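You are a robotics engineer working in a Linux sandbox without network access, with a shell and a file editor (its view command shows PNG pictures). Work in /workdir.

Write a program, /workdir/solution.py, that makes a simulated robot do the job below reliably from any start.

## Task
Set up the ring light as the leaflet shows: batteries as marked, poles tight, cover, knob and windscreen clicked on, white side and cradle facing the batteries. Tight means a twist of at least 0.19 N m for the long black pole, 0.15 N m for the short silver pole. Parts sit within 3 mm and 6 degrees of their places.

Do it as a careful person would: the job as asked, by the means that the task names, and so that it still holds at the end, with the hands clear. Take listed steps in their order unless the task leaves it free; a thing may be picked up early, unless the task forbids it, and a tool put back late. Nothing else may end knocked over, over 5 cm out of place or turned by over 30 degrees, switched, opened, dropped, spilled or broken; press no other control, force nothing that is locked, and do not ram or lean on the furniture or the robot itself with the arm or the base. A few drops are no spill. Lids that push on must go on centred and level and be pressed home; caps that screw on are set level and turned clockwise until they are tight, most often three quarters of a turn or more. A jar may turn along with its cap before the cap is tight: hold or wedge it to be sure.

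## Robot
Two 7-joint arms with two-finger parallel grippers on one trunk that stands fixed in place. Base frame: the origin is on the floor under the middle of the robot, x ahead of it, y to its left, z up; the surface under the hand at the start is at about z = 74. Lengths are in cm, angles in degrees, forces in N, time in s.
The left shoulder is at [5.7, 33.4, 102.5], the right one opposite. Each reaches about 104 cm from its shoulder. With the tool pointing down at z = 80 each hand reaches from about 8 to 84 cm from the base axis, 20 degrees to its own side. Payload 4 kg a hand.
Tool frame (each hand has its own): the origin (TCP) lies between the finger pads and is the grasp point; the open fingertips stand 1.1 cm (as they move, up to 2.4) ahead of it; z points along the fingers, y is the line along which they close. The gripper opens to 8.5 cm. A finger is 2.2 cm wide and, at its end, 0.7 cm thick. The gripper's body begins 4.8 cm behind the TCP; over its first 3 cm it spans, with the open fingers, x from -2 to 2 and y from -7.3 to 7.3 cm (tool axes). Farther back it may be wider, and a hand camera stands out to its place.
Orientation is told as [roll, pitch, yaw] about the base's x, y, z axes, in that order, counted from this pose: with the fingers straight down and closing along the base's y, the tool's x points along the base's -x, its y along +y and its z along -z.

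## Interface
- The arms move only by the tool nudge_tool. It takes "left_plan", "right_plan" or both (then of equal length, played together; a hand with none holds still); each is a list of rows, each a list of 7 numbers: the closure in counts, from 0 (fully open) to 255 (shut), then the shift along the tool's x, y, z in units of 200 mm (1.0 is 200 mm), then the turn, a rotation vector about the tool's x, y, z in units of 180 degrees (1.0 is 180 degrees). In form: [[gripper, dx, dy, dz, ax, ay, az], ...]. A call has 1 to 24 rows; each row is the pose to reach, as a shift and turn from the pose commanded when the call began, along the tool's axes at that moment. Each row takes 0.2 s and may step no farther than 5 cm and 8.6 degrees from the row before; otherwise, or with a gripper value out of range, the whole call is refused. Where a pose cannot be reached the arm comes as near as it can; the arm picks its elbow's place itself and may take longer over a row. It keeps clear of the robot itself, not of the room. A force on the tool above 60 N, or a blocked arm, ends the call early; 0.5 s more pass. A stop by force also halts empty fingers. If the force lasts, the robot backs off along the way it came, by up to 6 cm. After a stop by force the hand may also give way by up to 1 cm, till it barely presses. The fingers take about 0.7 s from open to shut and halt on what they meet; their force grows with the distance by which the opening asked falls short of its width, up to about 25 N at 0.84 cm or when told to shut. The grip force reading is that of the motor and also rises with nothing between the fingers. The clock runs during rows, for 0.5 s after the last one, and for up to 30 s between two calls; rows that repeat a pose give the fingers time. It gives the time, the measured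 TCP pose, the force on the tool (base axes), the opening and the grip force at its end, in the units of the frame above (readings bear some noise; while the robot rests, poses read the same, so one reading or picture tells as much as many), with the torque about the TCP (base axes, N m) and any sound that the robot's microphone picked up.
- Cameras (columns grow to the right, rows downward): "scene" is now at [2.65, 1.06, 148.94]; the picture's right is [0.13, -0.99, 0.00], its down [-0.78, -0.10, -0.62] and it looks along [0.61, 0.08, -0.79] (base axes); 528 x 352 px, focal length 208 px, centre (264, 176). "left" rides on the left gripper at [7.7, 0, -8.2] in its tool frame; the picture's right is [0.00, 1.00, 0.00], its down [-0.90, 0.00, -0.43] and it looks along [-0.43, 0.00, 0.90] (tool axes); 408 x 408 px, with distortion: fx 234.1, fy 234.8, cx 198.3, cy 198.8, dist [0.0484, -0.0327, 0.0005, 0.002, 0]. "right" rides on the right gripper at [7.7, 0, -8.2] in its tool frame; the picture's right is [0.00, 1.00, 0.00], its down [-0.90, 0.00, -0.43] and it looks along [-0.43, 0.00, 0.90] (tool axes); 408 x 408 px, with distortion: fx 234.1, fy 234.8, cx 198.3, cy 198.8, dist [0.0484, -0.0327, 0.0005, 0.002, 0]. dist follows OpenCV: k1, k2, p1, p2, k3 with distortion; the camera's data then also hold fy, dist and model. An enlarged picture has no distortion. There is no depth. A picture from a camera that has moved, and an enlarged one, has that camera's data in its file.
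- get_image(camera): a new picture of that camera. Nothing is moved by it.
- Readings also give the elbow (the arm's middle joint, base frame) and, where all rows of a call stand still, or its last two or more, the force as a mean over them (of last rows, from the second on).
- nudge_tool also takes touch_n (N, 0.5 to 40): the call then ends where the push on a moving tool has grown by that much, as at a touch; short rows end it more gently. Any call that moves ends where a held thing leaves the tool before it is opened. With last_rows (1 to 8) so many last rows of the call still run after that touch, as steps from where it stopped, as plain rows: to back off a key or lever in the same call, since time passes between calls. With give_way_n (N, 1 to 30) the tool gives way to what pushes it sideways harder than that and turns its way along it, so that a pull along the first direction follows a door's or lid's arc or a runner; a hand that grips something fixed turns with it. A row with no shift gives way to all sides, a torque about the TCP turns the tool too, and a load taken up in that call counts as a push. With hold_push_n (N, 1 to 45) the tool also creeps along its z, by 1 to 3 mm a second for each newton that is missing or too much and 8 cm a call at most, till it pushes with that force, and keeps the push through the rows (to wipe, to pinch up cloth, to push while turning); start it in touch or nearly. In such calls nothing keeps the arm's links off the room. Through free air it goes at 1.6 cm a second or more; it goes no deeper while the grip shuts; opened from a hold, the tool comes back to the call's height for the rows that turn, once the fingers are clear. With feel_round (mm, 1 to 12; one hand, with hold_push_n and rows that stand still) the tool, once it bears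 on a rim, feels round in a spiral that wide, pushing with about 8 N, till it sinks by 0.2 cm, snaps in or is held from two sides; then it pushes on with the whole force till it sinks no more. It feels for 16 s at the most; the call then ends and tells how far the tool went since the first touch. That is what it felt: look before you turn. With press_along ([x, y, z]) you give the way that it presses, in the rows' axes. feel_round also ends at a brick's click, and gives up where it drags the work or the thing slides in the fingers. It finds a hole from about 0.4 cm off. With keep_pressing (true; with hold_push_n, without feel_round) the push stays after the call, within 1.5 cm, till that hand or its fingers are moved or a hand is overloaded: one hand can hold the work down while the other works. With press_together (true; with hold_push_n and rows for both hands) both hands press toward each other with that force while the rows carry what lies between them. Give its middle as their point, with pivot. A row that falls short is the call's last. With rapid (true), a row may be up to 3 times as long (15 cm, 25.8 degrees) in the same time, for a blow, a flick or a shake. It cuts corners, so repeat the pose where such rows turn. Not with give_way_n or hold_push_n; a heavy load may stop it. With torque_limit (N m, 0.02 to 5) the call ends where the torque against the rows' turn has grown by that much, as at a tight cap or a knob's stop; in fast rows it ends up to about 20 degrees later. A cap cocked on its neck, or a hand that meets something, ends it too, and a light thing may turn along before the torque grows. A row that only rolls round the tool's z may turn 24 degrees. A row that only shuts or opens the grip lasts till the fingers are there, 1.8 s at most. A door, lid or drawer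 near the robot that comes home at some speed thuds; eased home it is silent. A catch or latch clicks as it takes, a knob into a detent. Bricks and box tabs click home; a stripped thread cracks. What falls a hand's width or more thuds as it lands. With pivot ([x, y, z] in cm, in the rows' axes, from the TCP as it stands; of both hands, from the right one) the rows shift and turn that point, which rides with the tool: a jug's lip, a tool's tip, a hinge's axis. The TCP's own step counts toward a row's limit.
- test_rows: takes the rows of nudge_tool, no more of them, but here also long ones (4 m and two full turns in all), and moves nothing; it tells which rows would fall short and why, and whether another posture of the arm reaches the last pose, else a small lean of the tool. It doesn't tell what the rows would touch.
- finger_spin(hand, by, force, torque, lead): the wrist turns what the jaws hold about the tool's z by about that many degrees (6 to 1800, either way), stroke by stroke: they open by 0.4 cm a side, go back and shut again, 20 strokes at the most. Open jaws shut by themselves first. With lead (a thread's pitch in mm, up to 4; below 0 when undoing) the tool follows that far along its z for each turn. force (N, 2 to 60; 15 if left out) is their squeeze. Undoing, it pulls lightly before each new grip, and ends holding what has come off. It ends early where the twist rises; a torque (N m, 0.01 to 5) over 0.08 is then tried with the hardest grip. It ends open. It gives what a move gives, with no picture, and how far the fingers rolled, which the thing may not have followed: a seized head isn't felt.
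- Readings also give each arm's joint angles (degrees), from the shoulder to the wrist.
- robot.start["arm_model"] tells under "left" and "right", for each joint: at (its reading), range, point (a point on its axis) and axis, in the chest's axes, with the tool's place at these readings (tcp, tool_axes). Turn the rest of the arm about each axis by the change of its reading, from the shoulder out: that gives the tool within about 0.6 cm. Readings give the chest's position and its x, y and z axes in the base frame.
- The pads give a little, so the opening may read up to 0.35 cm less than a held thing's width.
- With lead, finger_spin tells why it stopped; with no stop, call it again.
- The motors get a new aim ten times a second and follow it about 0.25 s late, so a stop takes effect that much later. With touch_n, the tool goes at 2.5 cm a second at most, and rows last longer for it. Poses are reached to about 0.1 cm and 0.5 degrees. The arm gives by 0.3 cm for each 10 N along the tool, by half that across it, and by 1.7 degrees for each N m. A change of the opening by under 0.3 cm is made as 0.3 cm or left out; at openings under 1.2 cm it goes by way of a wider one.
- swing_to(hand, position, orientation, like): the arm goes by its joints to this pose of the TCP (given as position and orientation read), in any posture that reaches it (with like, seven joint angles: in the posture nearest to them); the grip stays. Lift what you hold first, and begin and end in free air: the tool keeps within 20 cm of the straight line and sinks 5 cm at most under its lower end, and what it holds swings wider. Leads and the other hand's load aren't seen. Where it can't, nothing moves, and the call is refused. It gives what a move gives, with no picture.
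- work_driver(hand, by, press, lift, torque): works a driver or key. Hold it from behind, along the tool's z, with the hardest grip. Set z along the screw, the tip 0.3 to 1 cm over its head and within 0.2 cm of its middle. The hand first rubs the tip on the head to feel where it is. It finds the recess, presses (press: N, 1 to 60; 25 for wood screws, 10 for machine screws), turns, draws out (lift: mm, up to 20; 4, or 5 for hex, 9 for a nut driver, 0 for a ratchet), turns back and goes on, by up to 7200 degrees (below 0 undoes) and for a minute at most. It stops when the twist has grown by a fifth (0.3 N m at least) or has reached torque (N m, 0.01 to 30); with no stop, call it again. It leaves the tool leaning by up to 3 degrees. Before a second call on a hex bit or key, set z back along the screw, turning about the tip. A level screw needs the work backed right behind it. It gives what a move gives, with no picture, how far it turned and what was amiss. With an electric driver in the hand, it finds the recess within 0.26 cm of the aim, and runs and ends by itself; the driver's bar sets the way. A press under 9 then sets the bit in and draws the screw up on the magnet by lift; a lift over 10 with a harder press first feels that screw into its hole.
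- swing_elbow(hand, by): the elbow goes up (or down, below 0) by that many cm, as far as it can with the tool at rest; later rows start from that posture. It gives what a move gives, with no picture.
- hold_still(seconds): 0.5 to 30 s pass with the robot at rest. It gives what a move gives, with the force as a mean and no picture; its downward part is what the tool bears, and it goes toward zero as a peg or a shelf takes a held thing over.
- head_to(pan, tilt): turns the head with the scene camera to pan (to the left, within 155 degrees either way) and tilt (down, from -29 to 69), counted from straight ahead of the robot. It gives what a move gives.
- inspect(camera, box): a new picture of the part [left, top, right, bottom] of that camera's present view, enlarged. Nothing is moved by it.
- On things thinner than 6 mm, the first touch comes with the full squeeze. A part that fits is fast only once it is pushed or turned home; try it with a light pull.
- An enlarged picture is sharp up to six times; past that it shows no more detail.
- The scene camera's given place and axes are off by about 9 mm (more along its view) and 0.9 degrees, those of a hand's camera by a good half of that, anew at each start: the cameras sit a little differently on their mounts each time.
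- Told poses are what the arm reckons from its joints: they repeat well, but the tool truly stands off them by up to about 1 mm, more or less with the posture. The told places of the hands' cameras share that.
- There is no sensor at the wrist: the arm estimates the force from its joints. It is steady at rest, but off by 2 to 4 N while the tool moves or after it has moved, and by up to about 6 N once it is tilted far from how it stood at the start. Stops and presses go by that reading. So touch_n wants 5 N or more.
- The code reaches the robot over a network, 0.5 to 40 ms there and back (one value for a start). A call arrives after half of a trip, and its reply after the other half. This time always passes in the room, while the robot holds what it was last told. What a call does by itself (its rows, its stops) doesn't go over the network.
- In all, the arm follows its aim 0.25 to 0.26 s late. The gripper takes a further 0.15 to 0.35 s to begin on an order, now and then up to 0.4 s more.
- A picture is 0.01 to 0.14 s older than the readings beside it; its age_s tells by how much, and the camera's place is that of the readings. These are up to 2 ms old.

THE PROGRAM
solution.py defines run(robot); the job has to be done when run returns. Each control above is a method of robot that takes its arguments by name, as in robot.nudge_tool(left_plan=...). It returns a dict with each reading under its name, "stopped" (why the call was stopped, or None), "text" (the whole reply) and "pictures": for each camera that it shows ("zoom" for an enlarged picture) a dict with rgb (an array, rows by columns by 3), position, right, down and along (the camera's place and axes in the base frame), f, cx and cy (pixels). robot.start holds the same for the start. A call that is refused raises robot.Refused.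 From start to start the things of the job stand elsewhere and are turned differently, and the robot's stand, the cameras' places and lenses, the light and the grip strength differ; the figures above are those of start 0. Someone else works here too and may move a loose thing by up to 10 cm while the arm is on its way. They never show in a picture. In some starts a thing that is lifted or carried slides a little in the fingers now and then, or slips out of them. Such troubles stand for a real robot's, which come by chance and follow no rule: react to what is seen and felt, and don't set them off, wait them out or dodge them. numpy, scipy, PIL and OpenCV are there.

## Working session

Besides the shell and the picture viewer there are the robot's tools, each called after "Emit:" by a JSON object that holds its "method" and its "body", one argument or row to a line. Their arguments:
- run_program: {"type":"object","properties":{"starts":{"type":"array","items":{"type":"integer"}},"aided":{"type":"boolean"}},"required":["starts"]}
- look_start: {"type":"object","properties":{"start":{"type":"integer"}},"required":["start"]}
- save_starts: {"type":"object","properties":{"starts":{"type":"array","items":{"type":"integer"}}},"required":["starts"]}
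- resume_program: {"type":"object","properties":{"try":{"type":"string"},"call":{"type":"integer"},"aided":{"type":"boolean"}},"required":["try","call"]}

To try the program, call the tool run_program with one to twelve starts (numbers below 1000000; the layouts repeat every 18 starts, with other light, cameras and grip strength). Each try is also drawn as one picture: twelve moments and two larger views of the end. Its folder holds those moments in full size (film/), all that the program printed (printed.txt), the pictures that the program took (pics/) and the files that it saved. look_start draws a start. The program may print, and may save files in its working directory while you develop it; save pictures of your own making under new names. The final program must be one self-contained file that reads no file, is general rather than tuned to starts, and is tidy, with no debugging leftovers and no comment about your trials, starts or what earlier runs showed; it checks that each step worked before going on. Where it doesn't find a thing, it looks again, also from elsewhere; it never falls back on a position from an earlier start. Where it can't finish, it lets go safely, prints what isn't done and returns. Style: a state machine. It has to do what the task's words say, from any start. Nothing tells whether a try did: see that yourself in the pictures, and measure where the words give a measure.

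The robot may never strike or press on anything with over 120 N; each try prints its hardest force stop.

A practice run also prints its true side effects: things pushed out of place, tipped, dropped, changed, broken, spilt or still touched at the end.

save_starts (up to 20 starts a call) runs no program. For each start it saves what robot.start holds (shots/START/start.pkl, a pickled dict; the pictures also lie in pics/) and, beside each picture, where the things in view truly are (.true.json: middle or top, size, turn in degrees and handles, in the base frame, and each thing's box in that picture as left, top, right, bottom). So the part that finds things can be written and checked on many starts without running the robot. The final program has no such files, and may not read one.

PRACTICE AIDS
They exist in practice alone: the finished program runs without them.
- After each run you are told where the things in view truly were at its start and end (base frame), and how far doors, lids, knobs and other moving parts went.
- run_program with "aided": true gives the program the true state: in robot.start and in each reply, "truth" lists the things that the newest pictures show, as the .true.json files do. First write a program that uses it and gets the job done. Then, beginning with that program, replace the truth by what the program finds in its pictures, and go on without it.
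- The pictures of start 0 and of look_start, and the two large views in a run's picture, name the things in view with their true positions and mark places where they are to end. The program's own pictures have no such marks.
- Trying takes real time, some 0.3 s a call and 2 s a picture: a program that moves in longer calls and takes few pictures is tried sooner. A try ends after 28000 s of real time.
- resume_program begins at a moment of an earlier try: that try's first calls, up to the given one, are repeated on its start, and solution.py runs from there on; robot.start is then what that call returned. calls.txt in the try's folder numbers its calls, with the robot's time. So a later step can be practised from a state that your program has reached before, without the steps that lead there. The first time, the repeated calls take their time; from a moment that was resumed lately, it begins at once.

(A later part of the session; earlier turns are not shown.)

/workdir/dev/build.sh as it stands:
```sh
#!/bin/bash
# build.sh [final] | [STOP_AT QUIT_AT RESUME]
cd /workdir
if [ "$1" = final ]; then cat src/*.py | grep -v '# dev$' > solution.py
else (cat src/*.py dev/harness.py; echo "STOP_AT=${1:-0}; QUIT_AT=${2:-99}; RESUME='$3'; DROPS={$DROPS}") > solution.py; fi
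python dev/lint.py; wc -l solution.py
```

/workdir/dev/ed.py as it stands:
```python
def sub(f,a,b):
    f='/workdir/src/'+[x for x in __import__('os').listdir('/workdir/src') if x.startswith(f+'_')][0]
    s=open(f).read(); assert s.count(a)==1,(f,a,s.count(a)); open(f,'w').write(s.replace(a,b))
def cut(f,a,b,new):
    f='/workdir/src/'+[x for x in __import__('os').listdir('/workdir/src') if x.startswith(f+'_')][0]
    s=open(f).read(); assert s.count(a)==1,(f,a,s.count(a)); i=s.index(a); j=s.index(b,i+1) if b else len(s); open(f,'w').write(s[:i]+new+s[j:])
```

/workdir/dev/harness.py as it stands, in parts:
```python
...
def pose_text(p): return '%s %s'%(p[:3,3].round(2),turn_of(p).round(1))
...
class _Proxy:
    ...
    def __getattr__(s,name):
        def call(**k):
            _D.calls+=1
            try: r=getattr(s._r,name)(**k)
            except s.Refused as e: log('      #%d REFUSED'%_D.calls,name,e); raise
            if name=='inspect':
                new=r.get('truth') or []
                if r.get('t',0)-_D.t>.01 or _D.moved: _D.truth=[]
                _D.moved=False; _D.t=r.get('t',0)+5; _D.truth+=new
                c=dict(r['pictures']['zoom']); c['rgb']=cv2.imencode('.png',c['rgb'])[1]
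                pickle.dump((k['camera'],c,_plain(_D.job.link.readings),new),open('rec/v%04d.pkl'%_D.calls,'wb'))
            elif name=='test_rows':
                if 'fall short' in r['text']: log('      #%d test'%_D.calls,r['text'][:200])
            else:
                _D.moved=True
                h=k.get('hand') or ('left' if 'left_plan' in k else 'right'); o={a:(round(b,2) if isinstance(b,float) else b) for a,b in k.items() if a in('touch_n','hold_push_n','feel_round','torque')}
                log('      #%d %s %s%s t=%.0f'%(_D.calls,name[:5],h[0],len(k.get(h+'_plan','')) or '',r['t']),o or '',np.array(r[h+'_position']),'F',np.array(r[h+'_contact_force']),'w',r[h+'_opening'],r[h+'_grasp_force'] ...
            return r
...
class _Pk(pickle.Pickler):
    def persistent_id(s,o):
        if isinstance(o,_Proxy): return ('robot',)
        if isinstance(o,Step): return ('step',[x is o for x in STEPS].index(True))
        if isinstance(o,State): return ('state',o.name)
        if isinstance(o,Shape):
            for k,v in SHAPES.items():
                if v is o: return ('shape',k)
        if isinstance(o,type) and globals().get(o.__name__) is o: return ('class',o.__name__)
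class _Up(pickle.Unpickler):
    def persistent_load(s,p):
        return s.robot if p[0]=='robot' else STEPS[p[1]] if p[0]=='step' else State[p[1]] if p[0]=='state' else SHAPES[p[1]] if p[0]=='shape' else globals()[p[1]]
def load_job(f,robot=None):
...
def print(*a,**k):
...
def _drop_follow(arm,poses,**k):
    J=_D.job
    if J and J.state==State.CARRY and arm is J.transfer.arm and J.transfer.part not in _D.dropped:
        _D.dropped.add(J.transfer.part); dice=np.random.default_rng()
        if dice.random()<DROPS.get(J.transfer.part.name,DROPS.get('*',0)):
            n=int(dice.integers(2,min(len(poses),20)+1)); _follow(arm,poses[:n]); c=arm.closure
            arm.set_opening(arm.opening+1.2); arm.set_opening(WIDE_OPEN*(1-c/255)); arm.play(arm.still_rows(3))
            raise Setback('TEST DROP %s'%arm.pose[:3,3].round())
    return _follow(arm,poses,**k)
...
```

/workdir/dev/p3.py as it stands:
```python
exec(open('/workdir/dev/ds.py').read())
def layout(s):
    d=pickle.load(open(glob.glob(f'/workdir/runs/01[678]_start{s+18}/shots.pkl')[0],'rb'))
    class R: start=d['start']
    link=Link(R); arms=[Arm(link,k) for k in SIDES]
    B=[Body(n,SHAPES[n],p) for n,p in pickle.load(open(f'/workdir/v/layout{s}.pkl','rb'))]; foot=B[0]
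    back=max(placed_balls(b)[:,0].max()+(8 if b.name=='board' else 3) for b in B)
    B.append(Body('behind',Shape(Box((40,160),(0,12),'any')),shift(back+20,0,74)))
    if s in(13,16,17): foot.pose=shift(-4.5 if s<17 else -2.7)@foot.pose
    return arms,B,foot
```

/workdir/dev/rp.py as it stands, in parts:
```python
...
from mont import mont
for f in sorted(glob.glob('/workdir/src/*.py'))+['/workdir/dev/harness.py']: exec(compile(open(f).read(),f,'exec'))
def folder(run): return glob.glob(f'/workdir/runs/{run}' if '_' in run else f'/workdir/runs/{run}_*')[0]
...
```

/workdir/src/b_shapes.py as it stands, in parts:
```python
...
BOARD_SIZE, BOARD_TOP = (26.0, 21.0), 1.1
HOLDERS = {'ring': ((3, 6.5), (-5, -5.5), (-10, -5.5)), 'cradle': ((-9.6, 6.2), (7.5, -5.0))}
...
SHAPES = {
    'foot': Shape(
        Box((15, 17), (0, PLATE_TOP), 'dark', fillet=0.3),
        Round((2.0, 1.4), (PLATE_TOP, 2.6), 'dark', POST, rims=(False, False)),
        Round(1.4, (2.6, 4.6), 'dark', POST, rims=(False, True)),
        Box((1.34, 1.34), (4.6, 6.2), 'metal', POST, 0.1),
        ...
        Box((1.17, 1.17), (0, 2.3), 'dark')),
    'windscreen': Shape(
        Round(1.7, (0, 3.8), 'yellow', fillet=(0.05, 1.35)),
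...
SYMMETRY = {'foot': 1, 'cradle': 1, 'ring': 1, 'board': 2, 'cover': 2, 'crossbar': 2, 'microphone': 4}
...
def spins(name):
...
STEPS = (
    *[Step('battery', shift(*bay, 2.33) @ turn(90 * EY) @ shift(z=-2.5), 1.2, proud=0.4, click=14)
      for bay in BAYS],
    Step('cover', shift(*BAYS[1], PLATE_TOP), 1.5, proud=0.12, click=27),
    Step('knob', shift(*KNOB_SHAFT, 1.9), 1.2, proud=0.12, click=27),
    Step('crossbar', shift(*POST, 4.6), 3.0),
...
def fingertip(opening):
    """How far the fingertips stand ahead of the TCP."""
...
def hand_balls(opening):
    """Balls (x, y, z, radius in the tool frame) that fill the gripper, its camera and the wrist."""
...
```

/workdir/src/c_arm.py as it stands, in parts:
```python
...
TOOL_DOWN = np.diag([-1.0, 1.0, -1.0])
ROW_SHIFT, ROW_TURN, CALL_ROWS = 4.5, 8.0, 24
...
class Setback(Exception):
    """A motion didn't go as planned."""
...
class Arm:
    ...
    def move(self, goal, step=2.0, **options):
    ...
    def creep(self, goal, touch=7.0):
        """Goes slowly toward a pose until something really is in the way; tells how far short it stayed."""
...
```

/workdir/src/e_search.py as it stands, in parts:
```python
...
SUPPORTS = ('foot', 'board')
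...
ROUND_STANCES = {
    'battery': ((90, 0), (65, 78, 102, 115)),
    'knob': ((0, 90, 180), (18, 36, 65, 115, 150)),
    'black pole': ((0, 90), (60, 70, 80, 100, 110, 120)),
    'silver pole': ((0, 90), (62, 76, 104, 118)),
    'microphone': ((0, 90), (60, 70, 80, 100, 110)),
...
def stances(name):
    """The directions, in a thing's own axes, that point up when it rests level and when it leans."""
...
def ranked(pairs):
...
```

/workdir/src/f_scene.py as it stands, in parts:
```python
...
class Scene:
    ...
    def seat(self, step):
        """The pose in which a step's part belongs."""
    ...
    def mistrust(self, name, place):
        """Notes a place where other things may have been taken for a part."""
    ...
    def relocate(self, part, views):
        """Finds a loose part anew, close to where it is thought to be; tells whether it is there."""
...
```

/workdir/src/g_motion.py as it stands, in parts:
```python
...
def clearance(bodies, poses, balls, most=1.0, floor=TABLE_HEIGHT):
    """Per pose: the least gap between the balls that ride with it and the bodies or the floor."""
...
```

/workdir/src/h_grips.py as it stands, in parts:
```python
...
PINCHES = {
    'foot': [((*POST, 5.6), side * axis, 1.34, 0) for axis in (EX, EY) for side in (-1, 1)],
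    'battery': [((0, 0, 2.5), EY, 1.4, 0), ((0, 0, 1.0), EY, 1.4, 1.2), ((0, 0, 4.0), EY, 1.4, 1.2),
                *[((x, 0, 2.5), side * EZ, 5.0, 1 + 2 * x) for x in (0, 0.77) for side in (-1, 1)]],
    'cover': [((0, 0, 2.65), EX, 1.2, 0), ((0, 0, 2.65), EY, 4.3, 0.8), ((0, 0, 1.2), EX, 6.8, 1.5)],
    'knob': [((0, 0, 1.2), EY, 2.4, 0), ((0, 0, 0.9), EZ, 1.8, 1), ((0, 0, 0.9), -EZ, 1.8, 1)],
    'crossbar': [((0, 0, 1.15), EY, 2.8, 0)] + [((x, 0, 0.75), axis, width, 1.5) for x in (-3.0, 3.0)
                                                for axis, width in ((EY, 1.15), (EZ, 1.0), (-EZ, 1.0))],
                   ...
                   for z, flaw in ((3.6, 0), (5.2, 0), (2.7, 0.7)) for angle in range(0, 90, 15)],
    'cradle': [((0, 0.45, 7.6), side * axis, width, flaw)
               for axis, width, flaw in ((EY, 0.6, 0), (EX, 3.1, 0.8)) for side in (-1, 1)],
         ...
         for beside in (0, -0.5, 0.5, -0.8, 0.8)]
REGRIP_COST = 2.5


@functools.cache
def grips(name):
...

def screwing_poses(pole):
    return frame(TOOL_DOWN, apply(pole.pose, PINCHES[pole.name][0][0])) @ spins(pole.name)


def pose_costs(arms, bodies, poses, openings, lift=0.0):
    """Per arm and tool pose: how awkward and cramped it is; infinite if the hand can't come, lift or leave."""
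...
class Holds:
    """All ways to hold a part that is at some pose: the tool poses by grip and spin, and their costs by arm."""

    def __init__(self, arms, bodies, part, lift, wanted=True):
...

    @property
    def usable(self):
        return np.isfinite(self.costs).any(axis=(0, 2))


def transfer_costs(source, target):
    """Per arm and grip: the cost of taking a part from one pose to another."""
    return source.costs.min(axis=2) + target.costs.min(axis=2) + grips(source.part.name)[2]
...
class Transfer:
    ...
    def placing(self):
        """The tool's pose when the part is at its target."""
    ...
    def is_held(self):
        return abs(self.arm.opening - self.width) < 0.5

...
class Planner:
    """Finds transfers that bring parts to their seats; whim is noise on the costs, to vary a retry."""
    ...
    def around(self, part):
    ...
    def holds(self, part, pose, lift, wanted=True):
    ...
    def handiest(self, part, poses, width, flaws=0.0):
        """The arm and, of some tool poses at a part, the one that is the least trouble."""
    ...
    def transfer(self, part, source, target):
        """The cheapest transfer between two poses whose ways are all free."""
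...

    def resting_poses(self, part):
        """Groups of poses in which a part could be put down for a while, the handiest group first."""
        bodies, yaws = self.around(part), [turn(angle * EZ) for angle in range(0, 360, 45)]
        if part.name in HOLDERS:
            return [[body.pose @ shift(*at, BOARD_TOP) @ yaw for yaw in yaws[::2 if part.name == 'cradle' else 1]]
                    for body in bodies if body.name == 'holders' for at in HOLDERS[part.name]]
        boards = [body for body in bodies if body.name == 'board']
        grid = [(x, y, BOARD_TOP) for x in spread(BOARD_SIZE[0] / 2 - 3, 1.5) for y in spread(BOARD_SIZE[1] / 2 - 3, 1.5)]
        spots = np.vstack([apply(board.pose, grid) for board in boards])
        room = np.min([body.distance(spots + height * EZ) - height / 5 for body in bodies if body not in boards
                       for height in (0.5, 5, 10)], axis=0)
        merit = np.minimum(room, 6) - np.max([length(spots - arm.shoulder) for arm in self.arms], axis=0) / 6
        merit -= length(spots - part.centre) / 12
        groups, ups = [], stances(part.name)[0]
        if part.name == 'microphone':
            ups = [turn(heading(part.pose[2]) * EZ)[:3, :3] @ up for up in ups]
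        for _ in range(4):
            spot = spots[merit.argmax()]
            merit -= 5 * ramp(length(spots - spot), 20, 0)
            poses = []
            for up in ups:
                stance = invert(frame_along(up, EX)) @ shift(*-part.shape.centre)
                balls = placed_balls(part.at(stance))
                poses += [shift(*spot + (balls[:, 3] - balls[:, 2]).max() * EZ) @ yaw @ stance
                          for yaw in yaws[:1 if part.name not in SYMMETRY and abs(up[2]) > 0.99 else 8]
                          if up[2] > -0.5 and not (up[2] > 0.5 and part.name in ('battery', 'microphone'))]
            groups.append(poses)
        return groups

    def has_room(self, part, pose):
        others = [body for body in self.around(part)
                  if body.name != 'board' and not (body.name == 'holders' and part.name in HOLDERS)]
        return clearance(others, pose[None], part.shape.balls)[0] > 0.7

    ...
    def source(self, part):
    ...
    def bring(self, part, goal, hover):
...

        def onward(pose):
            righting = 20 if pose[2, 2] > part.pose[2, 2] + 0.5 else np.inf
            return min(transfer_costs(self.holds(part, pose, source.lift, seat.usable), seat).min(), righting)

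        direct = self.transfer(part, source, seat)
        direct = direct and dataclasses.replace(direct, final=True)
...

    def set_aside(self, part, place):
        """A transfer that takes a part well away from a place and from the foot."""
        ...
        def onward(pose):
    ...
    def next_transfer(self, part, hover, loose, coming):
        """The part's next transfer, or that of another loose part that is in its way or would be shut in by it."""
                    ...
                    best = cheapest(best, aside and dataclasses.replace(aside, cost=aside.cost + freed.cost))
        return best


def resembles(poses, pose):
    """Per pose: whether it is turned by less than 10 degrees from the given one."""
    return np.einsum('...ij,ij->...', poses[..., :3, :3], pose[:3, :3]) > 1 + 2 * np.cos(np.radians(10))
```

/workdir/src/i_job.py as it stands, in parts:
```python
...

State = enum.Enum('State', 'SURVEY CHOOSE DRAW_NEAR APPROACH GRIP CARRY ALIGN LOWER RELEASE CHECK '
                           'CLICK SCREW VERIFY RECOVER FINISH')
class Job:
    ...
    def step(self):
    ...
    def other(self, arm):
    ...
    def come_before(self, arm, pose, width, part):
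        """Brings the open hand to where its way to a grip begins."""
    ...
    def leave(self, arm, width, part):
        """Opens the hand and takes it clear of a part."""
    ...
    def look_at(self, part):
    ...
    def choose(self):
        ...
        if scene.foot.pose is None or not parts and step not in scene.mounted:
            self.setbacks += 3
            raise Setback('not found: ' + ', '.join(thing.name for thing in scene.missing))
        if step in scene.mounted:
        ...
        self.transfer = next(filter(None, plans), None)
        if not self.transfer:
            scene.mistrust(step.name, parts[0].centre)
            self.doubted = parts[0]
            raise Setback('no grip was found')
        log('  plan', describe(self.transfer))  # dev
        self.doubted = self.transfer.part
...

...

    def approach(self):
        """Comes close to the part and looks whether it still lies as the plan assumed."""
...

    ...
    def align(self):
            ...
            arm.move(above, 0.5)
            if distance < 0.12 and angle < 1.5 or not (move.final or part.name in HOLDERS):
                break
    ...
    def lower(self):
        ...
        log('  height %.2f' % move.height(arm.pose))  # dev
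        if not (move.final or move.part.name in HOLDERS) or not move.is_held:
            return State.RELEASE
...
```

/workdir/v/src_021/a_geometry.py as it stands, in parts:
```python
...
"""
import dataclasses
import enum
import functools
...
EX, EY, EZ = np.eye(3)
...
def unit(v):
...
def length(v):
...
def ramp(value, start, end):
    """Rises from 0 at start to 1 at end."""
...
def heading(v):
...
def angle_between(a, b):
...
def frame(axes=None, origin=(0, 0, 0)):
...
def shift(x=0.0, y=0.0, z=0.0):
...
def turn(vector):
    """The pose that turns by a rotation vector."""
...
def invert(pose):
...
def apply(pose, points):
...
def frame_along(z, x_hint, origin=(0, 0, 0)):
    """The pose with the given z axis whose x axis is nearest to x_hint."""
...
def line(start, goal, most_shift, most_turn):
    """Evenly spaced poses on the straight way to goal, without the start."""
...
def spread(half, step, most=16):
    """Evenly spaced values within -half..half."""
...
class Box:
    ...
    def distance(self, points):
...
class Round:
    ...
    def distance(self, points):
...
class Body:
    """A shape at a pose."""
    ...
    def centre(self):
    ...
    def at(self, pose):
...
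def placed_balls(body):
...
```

```bash
cd /workdir && for d in runs/02[1-5]_*; do echo -n "$(basename $d | sed s/start//): "; grep '!!' $d/log.txt | grep -v 'TEST\|halted\|set up\|no grip' | sed -E 's/!! //; s/stopped in row.*(left the tool).*/SLIP/; s/the [a-z ]+ is not where it was/MOVED/' | cut -c1-50 | tr '\n' ';'; echo; done | cut -c1-260
cat > /tmp/e.py <<'E'
exec(open('/workdir/dev/ed.py').read())
sub('h',"""    'battery': [((0, 0, 2.5), EY, 1.4, 0), ((0, 0, 1.0), EY, 1.4, 1.2), ((0, 0, 4.0), EY, 1.4, 1.2),
""","""    'battery': [*[((0, 0, z), EY, 1.4, flaw) for z, flaw in ((2.5, 0), (1.0, 1.2), (4.0, 1.2), (0.4, 4), (4.6, 4))],
""")
sub('h',"if up[2] > -0.5 and not (up[2] > 0.5 and part.name in ('battery', 'microphone'))]","if abs(up[2]) < 0.5 or part.name not in TOPPLING[round(up[2])]]")
sub('h',"REGRIP_COST = 2.5\n","""REGRIP_COST = 2.5
# The parts that don't stand by themselves, upright (1) and upside down (-1).
TOPPLING = {1: ('battery', 'microphone', 'cradle', 'ring'), -1: ('cover', 'cradle', 'ring')}
""")
cut('h',"        def onward(pose):\n            righting","        direct = self.transfer(part, source, seat)","""        def onward(pose):
            later = DETOUR_COST * (1 + angle_between(pose[2, :3], goal[2, :3]) / 90)
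            return min(transfer_costs(self.holds(part, pose, source.lift, seat.usable), seat).min(), later)

""")
sub('h',"REGRIP_COST = 2.5\n","REGRIP_COST, DETOUR_COST = 2.5, 15\n")
E
python /tmp/e.py
cat > dev/q1.py <<'E'
"""planner on random dropped poses: q1.py FROM TO [names]"""
exec(open('/workdir/dev/p3.py').read())
log=lambda *a,**k:0
def case(seed,names=None):
    dice=np.random.default_rng(seed); s=int(dice.integers(18)); arms,B,foot=layout(s)
    ks=[k for k,st in enumerate(STEPS) if k>1 and (not names or st.name in names)]; k=ks[seed%len(ks)]; done=[]
    for st in STEPS[:k+1]:
        part=[b for b in B if b.name==st.name and b not in done][0]; done.append(part)
        if st is not STEPS[k]: part.pose=foot.pose@st.seat
    a,b=part.centre,apply(foot.pose@st.seat,part.shape.centre); others=[o for o in B if o is not part]; balls=part.shape.balls
    ups={'ring':[EY,-EY],'cradle':[EY,-EY,-EY,EX],'cover':[EZ,-EZ],'crossbar':[EZ,EY,-EZ],'battery':[EX],'microphone':[EX]}.get(part.name) or [u for u in stances(part.name)[0] if u[2]<.5]
    while True:
        up=ups[dice.integers(len(ups))]; at=a+(b-a)*dice.random()+dice.normal(0,4,3); at[2]=100
        pose=shift(*at)@turn(dice.uniform(0,360)*EZ)@invert(frame_along(up,EZ+EX/9))@turn((part.name=='microphone')*dice.uniform(0,90)*EZ)@shift(*-part.shape.centre)
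        low=(placed_balls(part.at(pose))@(0,0,1,-1)).min()
        for h in (74,75.1,75.6):
            p=shift(z=h-low)@pose; c=part.at(p).centre
            if clearance(others,p[None],balls,floor=0)[0]>-.1 and (h==74 or min(o.distance(np.array([*c[:2],h-.1])) for o in others if o.name in SUPPORTS)<.02): break
        else: continue
        if part.name in ROUND_STANCES and abs(up[2])<.5 and dice.random()<.6:
            way=np.cross(EZ,p[:3,2]); P=np.array([shift(*way*d)@p for d in np.arange(0,8,.1)]); g=clearance([o for o in others if h==74 or o.name not in SUPPORTS],P,balls,floor=0)
            if (g<0).any() and (g<0).argmax()>0: p=P[(g<0).argmax()-1]
        part.pose=p; return s,arms,B,foot,part,k,done,up
if __name__=='__main__' and len(sys.argv)>2:
  for seed in (range(int(sys.argv[1]),int(sys.argv[2])) if sys.argv[1]!='-' else map(int,sys.argv[2].split(','))):
    s,arms,B,foot,part,k,done,up=case(seed,sys.argv[3:]); t=time.time(); txt='%d L%d %s up%s %s use %d:'%(seed,s,part.name[:5],up.round().astype(int),part.centre.round(),Planner(arms,B).source(part).usable.sum())
    for i in range(6):
        T=Planner(arms,B).next_transfer(part,STEPS[k].depth+.8,[b for b in B if b.name in PINCHES and b is not foot and b not in done],[Body(q.name,SHAPES[q.name],foot.pose@q.seat) for q in STEPS[k:]])
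        if not T: break
        txt+=' ('+T.part.name[:5]+')' if T.part is not part else ''; txt+=' %s%.0f>%.0f'%(T.arm.side[0].upper(),angle_between((T.part.pose@T.grip)[:3,2],-EZ),angle_between(T.placing[:3,2],-EZ))
        T.part.pose=T.target
        if T.final: break
    print('ok  ' if T and T.final else 'FAIL',txt,'%.0fs'%(time.time()-t),flush=True)
E
head -8 dev/ds.py | cut -c1-200; (timeout 420 python dev/q1.py 0 40 > /tmp/o1 2>&1 & timeout 420 python dev/q1.py 40 80 > /tmp/o2 2>&1; wait); cat /tmp/o1 /tmp/o2 | grep -c '^ok'; cat /tmp/o1 /tmp/o2 | grep -v '^ok.*: [LR][0-9>]* [0-9]*s$' | sort -k4,4 | cut -c1-130
```

```text
021_3: draw_near, battery: there is no free route;approach, battery: there is no free route;align, knob: the knob has slid too far in the fing;carry, ring: there is no free route;
022_0: 
022_12: approach, black pole: there is no free route;approach, black pole: there is no free route;approach, black pole: there is no free route;lower, windscreen: SLIP;approach, windscreen: there is no free route;
022_16: carry, silver pole: SLIP;
022_2: approach, battery: MOVED;carry, crossbar: SLIP;approach, black pole: there is no free route;approach, black pole: there is no free route;approach, black pole: there is no free route;approach, black pole: there is no free route;
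022_5: approach, silver pole: there is no free route;lower, microphone: the microphone does not go in;approach, microphone: there is no free route;approach, microphone: there is no free route;grip, windscreen: the fingers missed the windscree;approach, ring: t
022_9: approach, battery: there is no free route;approach, battery: there is no free route;approach, battery: there is no free route;approach, battery: there is no free route;approach, windscreen: there is no free route;approach, windscreen: there is no free r
023_0: 
023_1: 
023_17: approach, battery: MOVED;carry, battery: SLIP;
023_4: carry, battery: SLIP;grip, crossbar: SLIP;grip, black pole: the hand has no room at the blac;carry, windscreen: SLIP;
023_6: carry, battery: SLIP;grip, knob: SLIP;carry, silver pole: SLIP;carry, windscreen: SLIP;carry, ring: SLIP;grip, ring: the fingers missed the ring;approach, ring: MOVED;approach, ring: MOVED;
023_8: 
024_10: grip, battery: the fingers missed the battery;approach, crossbar: MOVED;
024_11: 
024_13: 
024_14: 
024_15: 
024_7: carry, microphone: SLIP;choose, microphone: not found: microphone;
025_13: approach, battery: MOVED;
025_15: align, battery: SLIP;grip, battery: the fingers missed the battery;
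025_20: choose, knob: not found: knob;
025_25: 
025_27: 
025_29: carry, battery: SLIP;recover, battery: swing_to was refused: it found n;
"""offline access to the survey datasets"""
import os
os.environ['OMP_NUM_THREADS']=os.environ['OPENBLAS_NUM_THREADS']='1'
import pickle,glob,sys,time
sys.path.insert(0,'/workdir/dev')
from mont import mont
def log(*a,**k): pass
for f in sorted(glob.glob('/workdir/src/[a-y]_*.py')): exec(compile(open(f).read(),f,'exec'))
52
ok   30 L1 batte up[1 0 0] [61. 26. 76.] use 30: L0>0 L0>1 17s
FAIL 31 L9 cover up[ 0  0 -1] [73.  8. 76.] use 0: 0s
ok   1 L8 cover up[ 0  0 -1] [67. 17. 77.] use 97: L45>45 R60>30 19s
ok   21 L5 cover up[ 0  0 -1] [50. 26. 76.] use 46: L45>45 R45>45 33s
ok   41 L11 cover up[ 0  0 -1] [65. 20. 77.] use 102: L45>45 R45>45 13s
ok   51 L6 cover up[ 0  0 -1] [61. 30. 77.] use 58: L30>60 L30>60 20s
FAIL 46 L9 cradl up[1 0 0] [ 55. -25.  79.] use 24: 3s
FAIL 6 L8 cradl up[ 0 -1  0] [ 51. -20.  75.] use 0: 0s
FAIL 66 L16 cradl up[1 0 0] [ 65. -10.  80.] use 0: 0s
ok   16 L9 cradl up[1 0 0] [69. -2. 78.] use 70: R30>60 R0>0 3s
ok   26 L15 cradl up[0 1 0] [ 56. -18.  76.] use 105: R15>75 L15>15 3s
ok   56 L6 cradl up[1 0 0] [59.  0. 79.] use 85: R30>60 L15>15 1s
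ok   13 L16 cross up[0 1 0] [74. 21. 76.] use 172: (winds) R1>0 L30>60 R45>45 6s
ok   23 L0 cross up[ 0  0 -1] [65. 13. 77.] use 134: L30>60 L60>30 4s
ok   3 L14 cross up[0 0 1] [76. 22. 75.] use 67: (micro) L45>45 L15>15 5s
ok   43 L9 cross up[0 1 0] [68. 24. 76.] use 58: R60>30 L60>30 12s
ok   53 L13 cross up[ 0  0 -1] [73. 18. 76.] use 123: L30>60 L45>45 22s
FAIL 12 L11 knob up[ 0  0 -1] [73.  3. 75.] use 5: L15>15 L0>0 L0>0 L0>0 L0>0 L0>0 132s
FAIL 42 L1 knob up[ 0  0 -1] [59. 19. 76.] use 14: L0>0 L0>0 L0>0 L0>0 L0>0 L0>0 90s
FAIL 62 L8 knob up[ 0  0 -1] [60. 11. 76.] use 15: L0>0 L0>0 L0>0 L0>0 L0>0 L0>0 79s
ok   2 L15 knob up[1 0 0] [49.  4. 75.] use 14: L1>0 R45>45 36s
ok   22 L13 knob up[1 0 0] [60. 34. 75.] use 32: L15>0 R45>45 4s
FAIL 47 L1 micro up[1 0 0] [ 75. -16.  75.] use 0: 3s
ok   27 L0 micro up[1 0 0] [ 60. -26.  76.] use 68: (ring) R0>0 R15>75 14s
ok   57 L1 micro up[1 0 0] [ 72. -15.  75.] use 0: (ring) R0>0 R16>16 R46>45 57s
ok   29 L16 ring up[0 1 0] [ 71. -18.  76.] use 35: R30>90 R45>45 3s
ok   49 L0 ring up[0 1 0] [64. -8. 76.] use 61: L30>60 R45>45 4s
ok   59 L14 ring up[0 1 0] [ 72. -15.  76.] use 47: L15>75 R60>60 4s
ok   69 L0 ring up[0 1 0] [ 67. -23.  76.] use 127: R30>60 L30>30 3s
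FAIL 45 L16 silve up[1 0 0] [ 58. -12.  75.] use 0: 6s
ok   65 L3 silve up[1 0 0] [ 61. -13.  75.] use 9: L33>30 L45>45 37s
FAIL 48 L2 winds up[1 0 0] [62.  3. 77.] use 0: 3s
ok   18 L16 winds up[ 0  0 -1] [ 81. -17.  76.] use 29: R15>76 L0>1 L45>45 21s
ok   28 L11 winds up[ 0  0 -1] [74.  3. 76.] use 28: L45>45 L47>45 6s
ok   8 L12 winds up[1 0 0] [80. -5. 76.] use 0: (ring) R0>0 R52>45 R30>60 31s
```

```bash
cd /workdir && sed -n 92,100p src/b_shapes.py; sed -n 135,162p src/b_shapes.py; cat > /tmp/e.py <<'E'
exec(open('/workdir/dev/ed.py').read())
sub('h',"""    'knob': [((0, 0, 1.2), EY, 2.4, 0), ((0, 0, 0.9), EZ, 1.8, 1), ((0, 0, 0.9), -EZ, 1.8, 1)],
""","""    'knob': [((0, 0, 1.2), EY, 2.4, 0), ((0, 0, 0.6), EY, 2.4, 0.3), *[((0, 0, 0.9), z, 1.8, 1) for z in (EZ, -EZ)]],
""")
cut('h',"    'cradle': [((0, 0.45, 7.6)","    'windscreen'","""    'cradle': [(point, side * axis, width, flaw) for side in (-1, 1) for point, axis, width, flaw in (
        ((0, 0.45, 7.6), EY, 0.6, 0), ((0, 0.45, 7.6), EX, 3.1, 0.8),
        ((-3.8, -0.6, 4.3), EX, 0.36, 2), ((3.8, -0.6, 4.3), EX, 0.36, 2))],
""")
sub('h',"return abs(self.arm.opening - self.width) < 0.5","return abs(self.arm.opening - self.width) < min(0.5, 0.75 * self.width)")
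cut('h',"    def resting_poses(","    def has_room(",'''    def resting_poses(self, part):
        """Yields groups of poses in which a part could be put down for a while, the handiest group first."""
        bodies, yaws = self.around(part), [turn(angle * EZ) for angle in range(0, 360, 45)]
        for holders in (body for body in bodies if body.name == 'holders'):
            for at in HOLDERS.get(part.name, ()):
                yield [holders.pose @ shift(*at, BOARD_TOP) @ yaw for yaw in yaws[::2 if part.name == 'cradle' else 1]]
        boards = [body for body in bodies if body.name == 'board']
        grid = list(itertools.product(*(spread(size / 2 - 3, 1.5) for size in BOARD_SIZE), [BOARD_TOP]))
        spots = np.vstack([np.empty((0, 3)), *[apply(board.pose, grid) for board in boards]])
        room = np.min([body.distance(spots + height * EZ) - height / 5 for body in bodies if body not in boards
                       for height in (0.5, 5, 10)], axis=0)
        merit = np.minimum(room, max(6, part.shape.radius)) - length(spots - part.centre) / 12
        merit -= np.max([length(spots - arm.shoulder) for arm in self.arms], axis=0) / 6
        roll = turn((part.name == 'microphone') * heading(part.pose[2]) * EZ)
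        ups = [apply(roll, up) for up in stances(part.name)[0] if part.name not in TOPPLING.get(round(up[2]), ())]
        for _ in range(4 if boards else 0):
            spot, poses = spots[merit.argmax()], []
            merit -= 5 * ramp(length(spots - spot), 20, 0)
            for up in ups[:2] if part.name in HOLDERS else ups:
                stance = invert(frame_along(up, EZ + EX)) @ shift(*-part.shape.centre)
                depth = (placed_balls(part.at(stance)) @ (0, 0, -1, 1)).max()
                poses += [shift(*spot + depth * EZ) @ yaw @ stance
                          for yaw in yaws[:1 if part.name not in SYMMETRY and abs(up[2]) > 0.99 else 8]]
            yield poses

''')
sub('h',"and not (body.name == 'holders' and part.name in HOLDERS)]","and not (body.name == 'holders' and is_in_holder(part, pose))]")
sub('h',"def screwing_poses(",'''def is_in_holder(part, pose):
    return part.name in HOLDERS and pose[2, 2] > 0.9


def screwing_poses(''')
sub('h','''    @property
    def is_held(self):''','''    @property
    def is_snug(self):
        """Whether the part goes into or onto something at its target."""
        return self.final or is_in_holder(self.part, self.target)

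    @property
    def is_held(self):''')
sub('i',"if distance < 0.12 and angle < 1.5 or not (move.final or part.name in HOLDERS):","if distance < 0.12 and angle < 1.5 or not move.is_snug:")
sub('i',"if not (move.final or move.part.name in HOLDERS) or not move.is_held:","if not move.is_snug or not move.is_held:")
sub('h','''        return best


def resembles''','''        return best

    def shove(self, part):
        """An arm, a pose of its shut fingers and a way by which they push a part to where it can be gripped."""
        bodies, balls, now = self.around(part), placed_balls(part), self.source(part).usable.sum()
        heights = np.arange(part.centre[2] - 0.4, (balls @ (0, 0, 1, 1)).max() - 0.2, 0.25)
        leans = [frame(TOOL_DOWN) @ turn(angle * EZ) @ turn(tilt * EY) @ shift(z=-fingertip(0))
                 for angle in range(0, 360, 90) for tilt in (0, -25, 25, -50, 50)]
        for distance in (2.5, 6, 11):
            options = []
            for spin in spins('hand'):
                path = line(part.pose, shift(*distance * spin[:3, 0]) @ part.pose, 0.5, ROW_TURN)
                if clearance(bodies, shift(z=0.3) @ path, part.shape.balls).min() > -0.1 * distance:
                    gain = self.holds(part, path[-1], 1.8).usable.sum() - now
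                    options.append((gain * (2 + min(spin[0, 0], 0)), spin))
            for spin in (spin for gain, spin in ranked(options) if gain > 0):
                way = spin[:3, 0]
                behind = ((part.centre - balls[:, :3]) @ way + balls[:, 3]).max() + 1.4
                poses = np.array([shift(*(part.centre - behind * way)[:2], height) @ spin @ lean
                                  for height in heights for lean in leans])
                flaws = sum(pose_costs(self.arms, bodies, shift(*share * (distance + 0.5) * way) @ poses,
                                       np.zeros(len(poses))) for share in (0.3, 0.6, 1)) / 3
                flaws[:, clearance([part], poses, hand_balls(0)) < 0] = np.inf
                with contextlib.suppress(Setback):
                    return *self.handiest(part, poses, 0, flaws + np.repeat(heights, len(leans))), distance * way
        return None

    def make_room(self, part, loose):
        """A transfer that takes the nearest other loose part away from a part, if one is close."""
        nearest = ranked((-other.distance(part.centre + 6 * EZ), other) for other in loose if other is not part)
        return next(filter(None, (self.set_aside(other, part.centre) for nearness, other in nearest if nearness > -12)), None)


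def resembles''')
sub('i','''        if not self.transfer:
            scene.mistrust(step.name, parts[0].centre)
            self.doubted = parts[0]
            raise Setback('no grip was found')
''','''        if not self.transfer:
            self.doubted = parts[0]
            return State.SHOVE
''')
sub('i','''    def approach(self):''','''    def shove(self):
        """Pushes a part that can't be gripped out into the open, or else clears the room around it."""
        part, planner = self.doubted, self.planner()
        if not self.setbacks:
            self.scene.mistrust(part.name, part.centre)
            raise Setback('no grip was found')
        push = planner.shove(part)
        if not push:
            self.transfer = planner.make_room(part, self.scene.loose)
            if not self.transfer:
                raise Setback(f'neither hand gets at the {part.name}')
            return State.APPROACH
        (arm, pose, way), place = push, part.centre
        log('  shove', arm.side, pose_text(pose), way)  # dev
        self.moves += 1
        self.come_before(arm, pose, 0, part)
        if not self.scene.relocate(part, self.look_at(part)) or length(part.centre - place) > 1:
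            raise Setback(f'the {part.name} is not where it was')
        if arm.creep(pose) > 0.4:
            raise Setback('the hand met something')
        arm.creep(shift(*way + 0.5 * unit(way)) @ pose)
        part.pose = shift(*way) @ part.pose
        self.leave(arm, 0, part)
        return State.CHOOSE if self.scene.relocate(part, self.look_at(part)) else State.SURVEY

    def approach(self):''')
sub('i',"'SURVEY CHOOSE DRAW_NEAR APPROACH GRIP","'SURVEY CHOOSE DRAW_NEAR SHOVE APPROACH GRIP")
sub('a',"import dataclasses\n","import contextlib\nimport dataclasses\n")
s=open('/workdir/dev/q1.py').read()
s=s.replace("""        if not T: break
""","""        if not T:
            P=Planner(arms,B); push=P.shove(part)
            if push: txt+=' SHOVE%s'%push[2][:2].round(); part.pose=shift(*push[2])@part.pose; continue
            T=P.make_room(part,[b for b in B if b.name in PINCHES and b is not foot and b not in done]); txt+=' ROOM'
            if not T: break
""")
open('/workdir/dev/q1.py','w').write(s)
E
python /tmp/e.py; (timeout 420 python dev/q1.py - 31,46,6,66,12 > /tmp/o1 2>&1 & timeout 420 python dev/q1.py - 47,45,48,42,62 > /tmp/o2 2>&1; wait); cat /tmp/o1 /tmp/o2 | cut -c1-150
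```

```text
@functools.cache
def spins(name):
    count = SYMMETRY.get(name, 24)
    return np.array([turn(360 * index / count * EZ) for index in range(count)])


def respun(name, pose, like):
    """Of the poses in which a thing looks the same, the one nearest to another."""
    if name not in SYMMETRY:
CAMERA_MOUNT = frame_along((-0.43, 0, 0.9028), EY, (7.67, 0, -8.1))


def fingertip(opening):
    """How far the fingertips stand ahead of the TCP."""
    return np.sqrt(5.715 ** 2 - (opening / 2 - 0.52) ** 2) - 3.26


@functools.lru_cache(maxsize=256)
def hand_balls(opening):
    """Balls (x, y, z, radius in the tool frame) that fill the gripper, its camera and the wrist."""
    half, tip = opening / 2, fingertip(opening)
    knuckle = np.array([half + 2.5, tip - 5.3])
    hinge = np.array([5.8 + 0.07 * opening, -7.0 - 0.235 * opening])
    finger = [(x, half + 0.33, tip - z, 0.35) for x in (-0.75, -0.25, 0.25, 0.75)
              for z in (0.35, 0.9, 1.5, 2.1, 2.7, 3.4)]
    finger += [(0, half + 0.7, tip - z, 0.7) for z in (1.35, 1.95, 2.6, 3.3, 4.0)]
    links = ((np.array([half + 0.85, tip - 4.7]), np.array([1.3, -8.0])), (knuckle, hinge))
    finger += [(x, *(a + share * (b - a)), 0.95) for a, b in links
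               for share in (0, 0.33, 0.67, 1) for x in (-0.8, 0.8)]
    finger += [(0, 0.6, -6.6, 1.9), (0, 1.6, -6.6, 1.9), (0, 3.0, -8.8, 2.1),
               (-4.2, 0.6, -9.4, 1.8), (-4.2, 0.6, -11.3, 1.8),
               (6.0, 2.7, -14.3, 2.8), (6.0, 2.7, -16.5, 2.8)]
    middle = [(8.15, 0, -9.9, 2.2), (5.8, 0, -11.2, 1.8), (0, 0, -11.8, 4.0)]
    middle += [(0, 0, -z, 4.4) for z in (14.5, 18)] + [(0, 0, -z, 5.3) for z in (22, 26.5, 31)]
    return np.array(finger + [(x, -y, z, radius) for x, y, z, radius in finger] + middle)
ok   31 L9 cover up[ 0  0 -1] [73.  8. 76.] use 0: SHOVE[-1. -2.] L45>45 L60>30 22s
ok   46 L9 cradl up[1 0 0] [ 55. -25.  79.] use 45: R90>15 L45>45 18s
ok   6 L8 cradl up[ 0 -1  0] [ 51. -20.  75.] use 143: R30>60 R0>0 2s
ok   66 L16 cradl up[1 0 0] [ 65. -10.  80.] use 0: SHOVE[-2. -2.] R90>15 R45>45 10s
ok   12 L11 knob up[ 0  0 -1] [73.  3. 75.] use 20: L15>15 R45>45 L45>45 63s
FAIL 47 L1 micro up[1 0 0] [ 75. -16.  75.] use 0: ROOM (ring) R0>0 ROOM 37s
ok   45 L16 silve up[1 0 0] [ 58. -12.  75.] use 0: SHOVE[-2. -1.] R30>60 10s
FAIL 48 L2 winds up[1 0 0] [62.  3. 77.] use 0: ROOM 17s
ok   42 L1 knob up[ 0  0 -1] [59. 19. 76.] use 68: L45>45 R45>45 25s
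ok   62 L8 knob up[ 0  0 -1] [60. 11. 76.] use 71: R45>45 L45>45 16s
```

```bash
cd /workdir && cat > /tmp/e.py <<'E'
exec(open('/workdir/dev/ed.py').read())
sub('i','''        if not self.setbacks:
            self.scene.mistrust(part.name, part.centre)
            raise Setback('no grip was found')
''','')
sub('i','''            if not self.transfer:
                raise Setback(f'neither''','''            if not self.transfer:
                self.scene.mistrust(part.name, part.centre)
                raise Setback(f'neither''')
sub('h',"for distance in (2.5, 6, 11):","for distance in (2.5, 6, 11) if now < 30 else ():")
sub('i','''            self.setbacks += 3
''','''            if self.previous != State.SURVEY:
                return State.SURVEY
            self.setbacks += 2
''')
s=open('/workdir/dev/build.sh').read()
s=s.replace('DROPS={$DROPS}"','''DROPS={$DROPS}; STEPS=tuple(s for s in STEPS if s.name not in '$SKIP')"''')
open('/workdir/dev/build.sh','w').write(s)
s=open('/workdir/dev/harness.py').read()
s=s.replace("[x is o for x in STEPS]","[x is o for x in _ALL]").replace("else STEPS[p[1]]","else _ALL[p[1]]").replace("_D.moved=True\ndef _plain","_D.moved=True; _ALL=STEPS\ndef _plain")
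s=s.replace("n=int(dice.integers(2,min(len(poses),20)+1))","n=int(dice.integers(1,min(len(poses),26)+1))")
open('/workdir/dev/harness.py','w').write(s)
E
python /tmp/e.py; cp -r src v/src_025; SKIP='battery cover knob' DROPS="'cradle':1,'ring':1,'crossbar':.7,'*':0.5" dev/build.sh 0 6
```

```text
2507 solution.py
```

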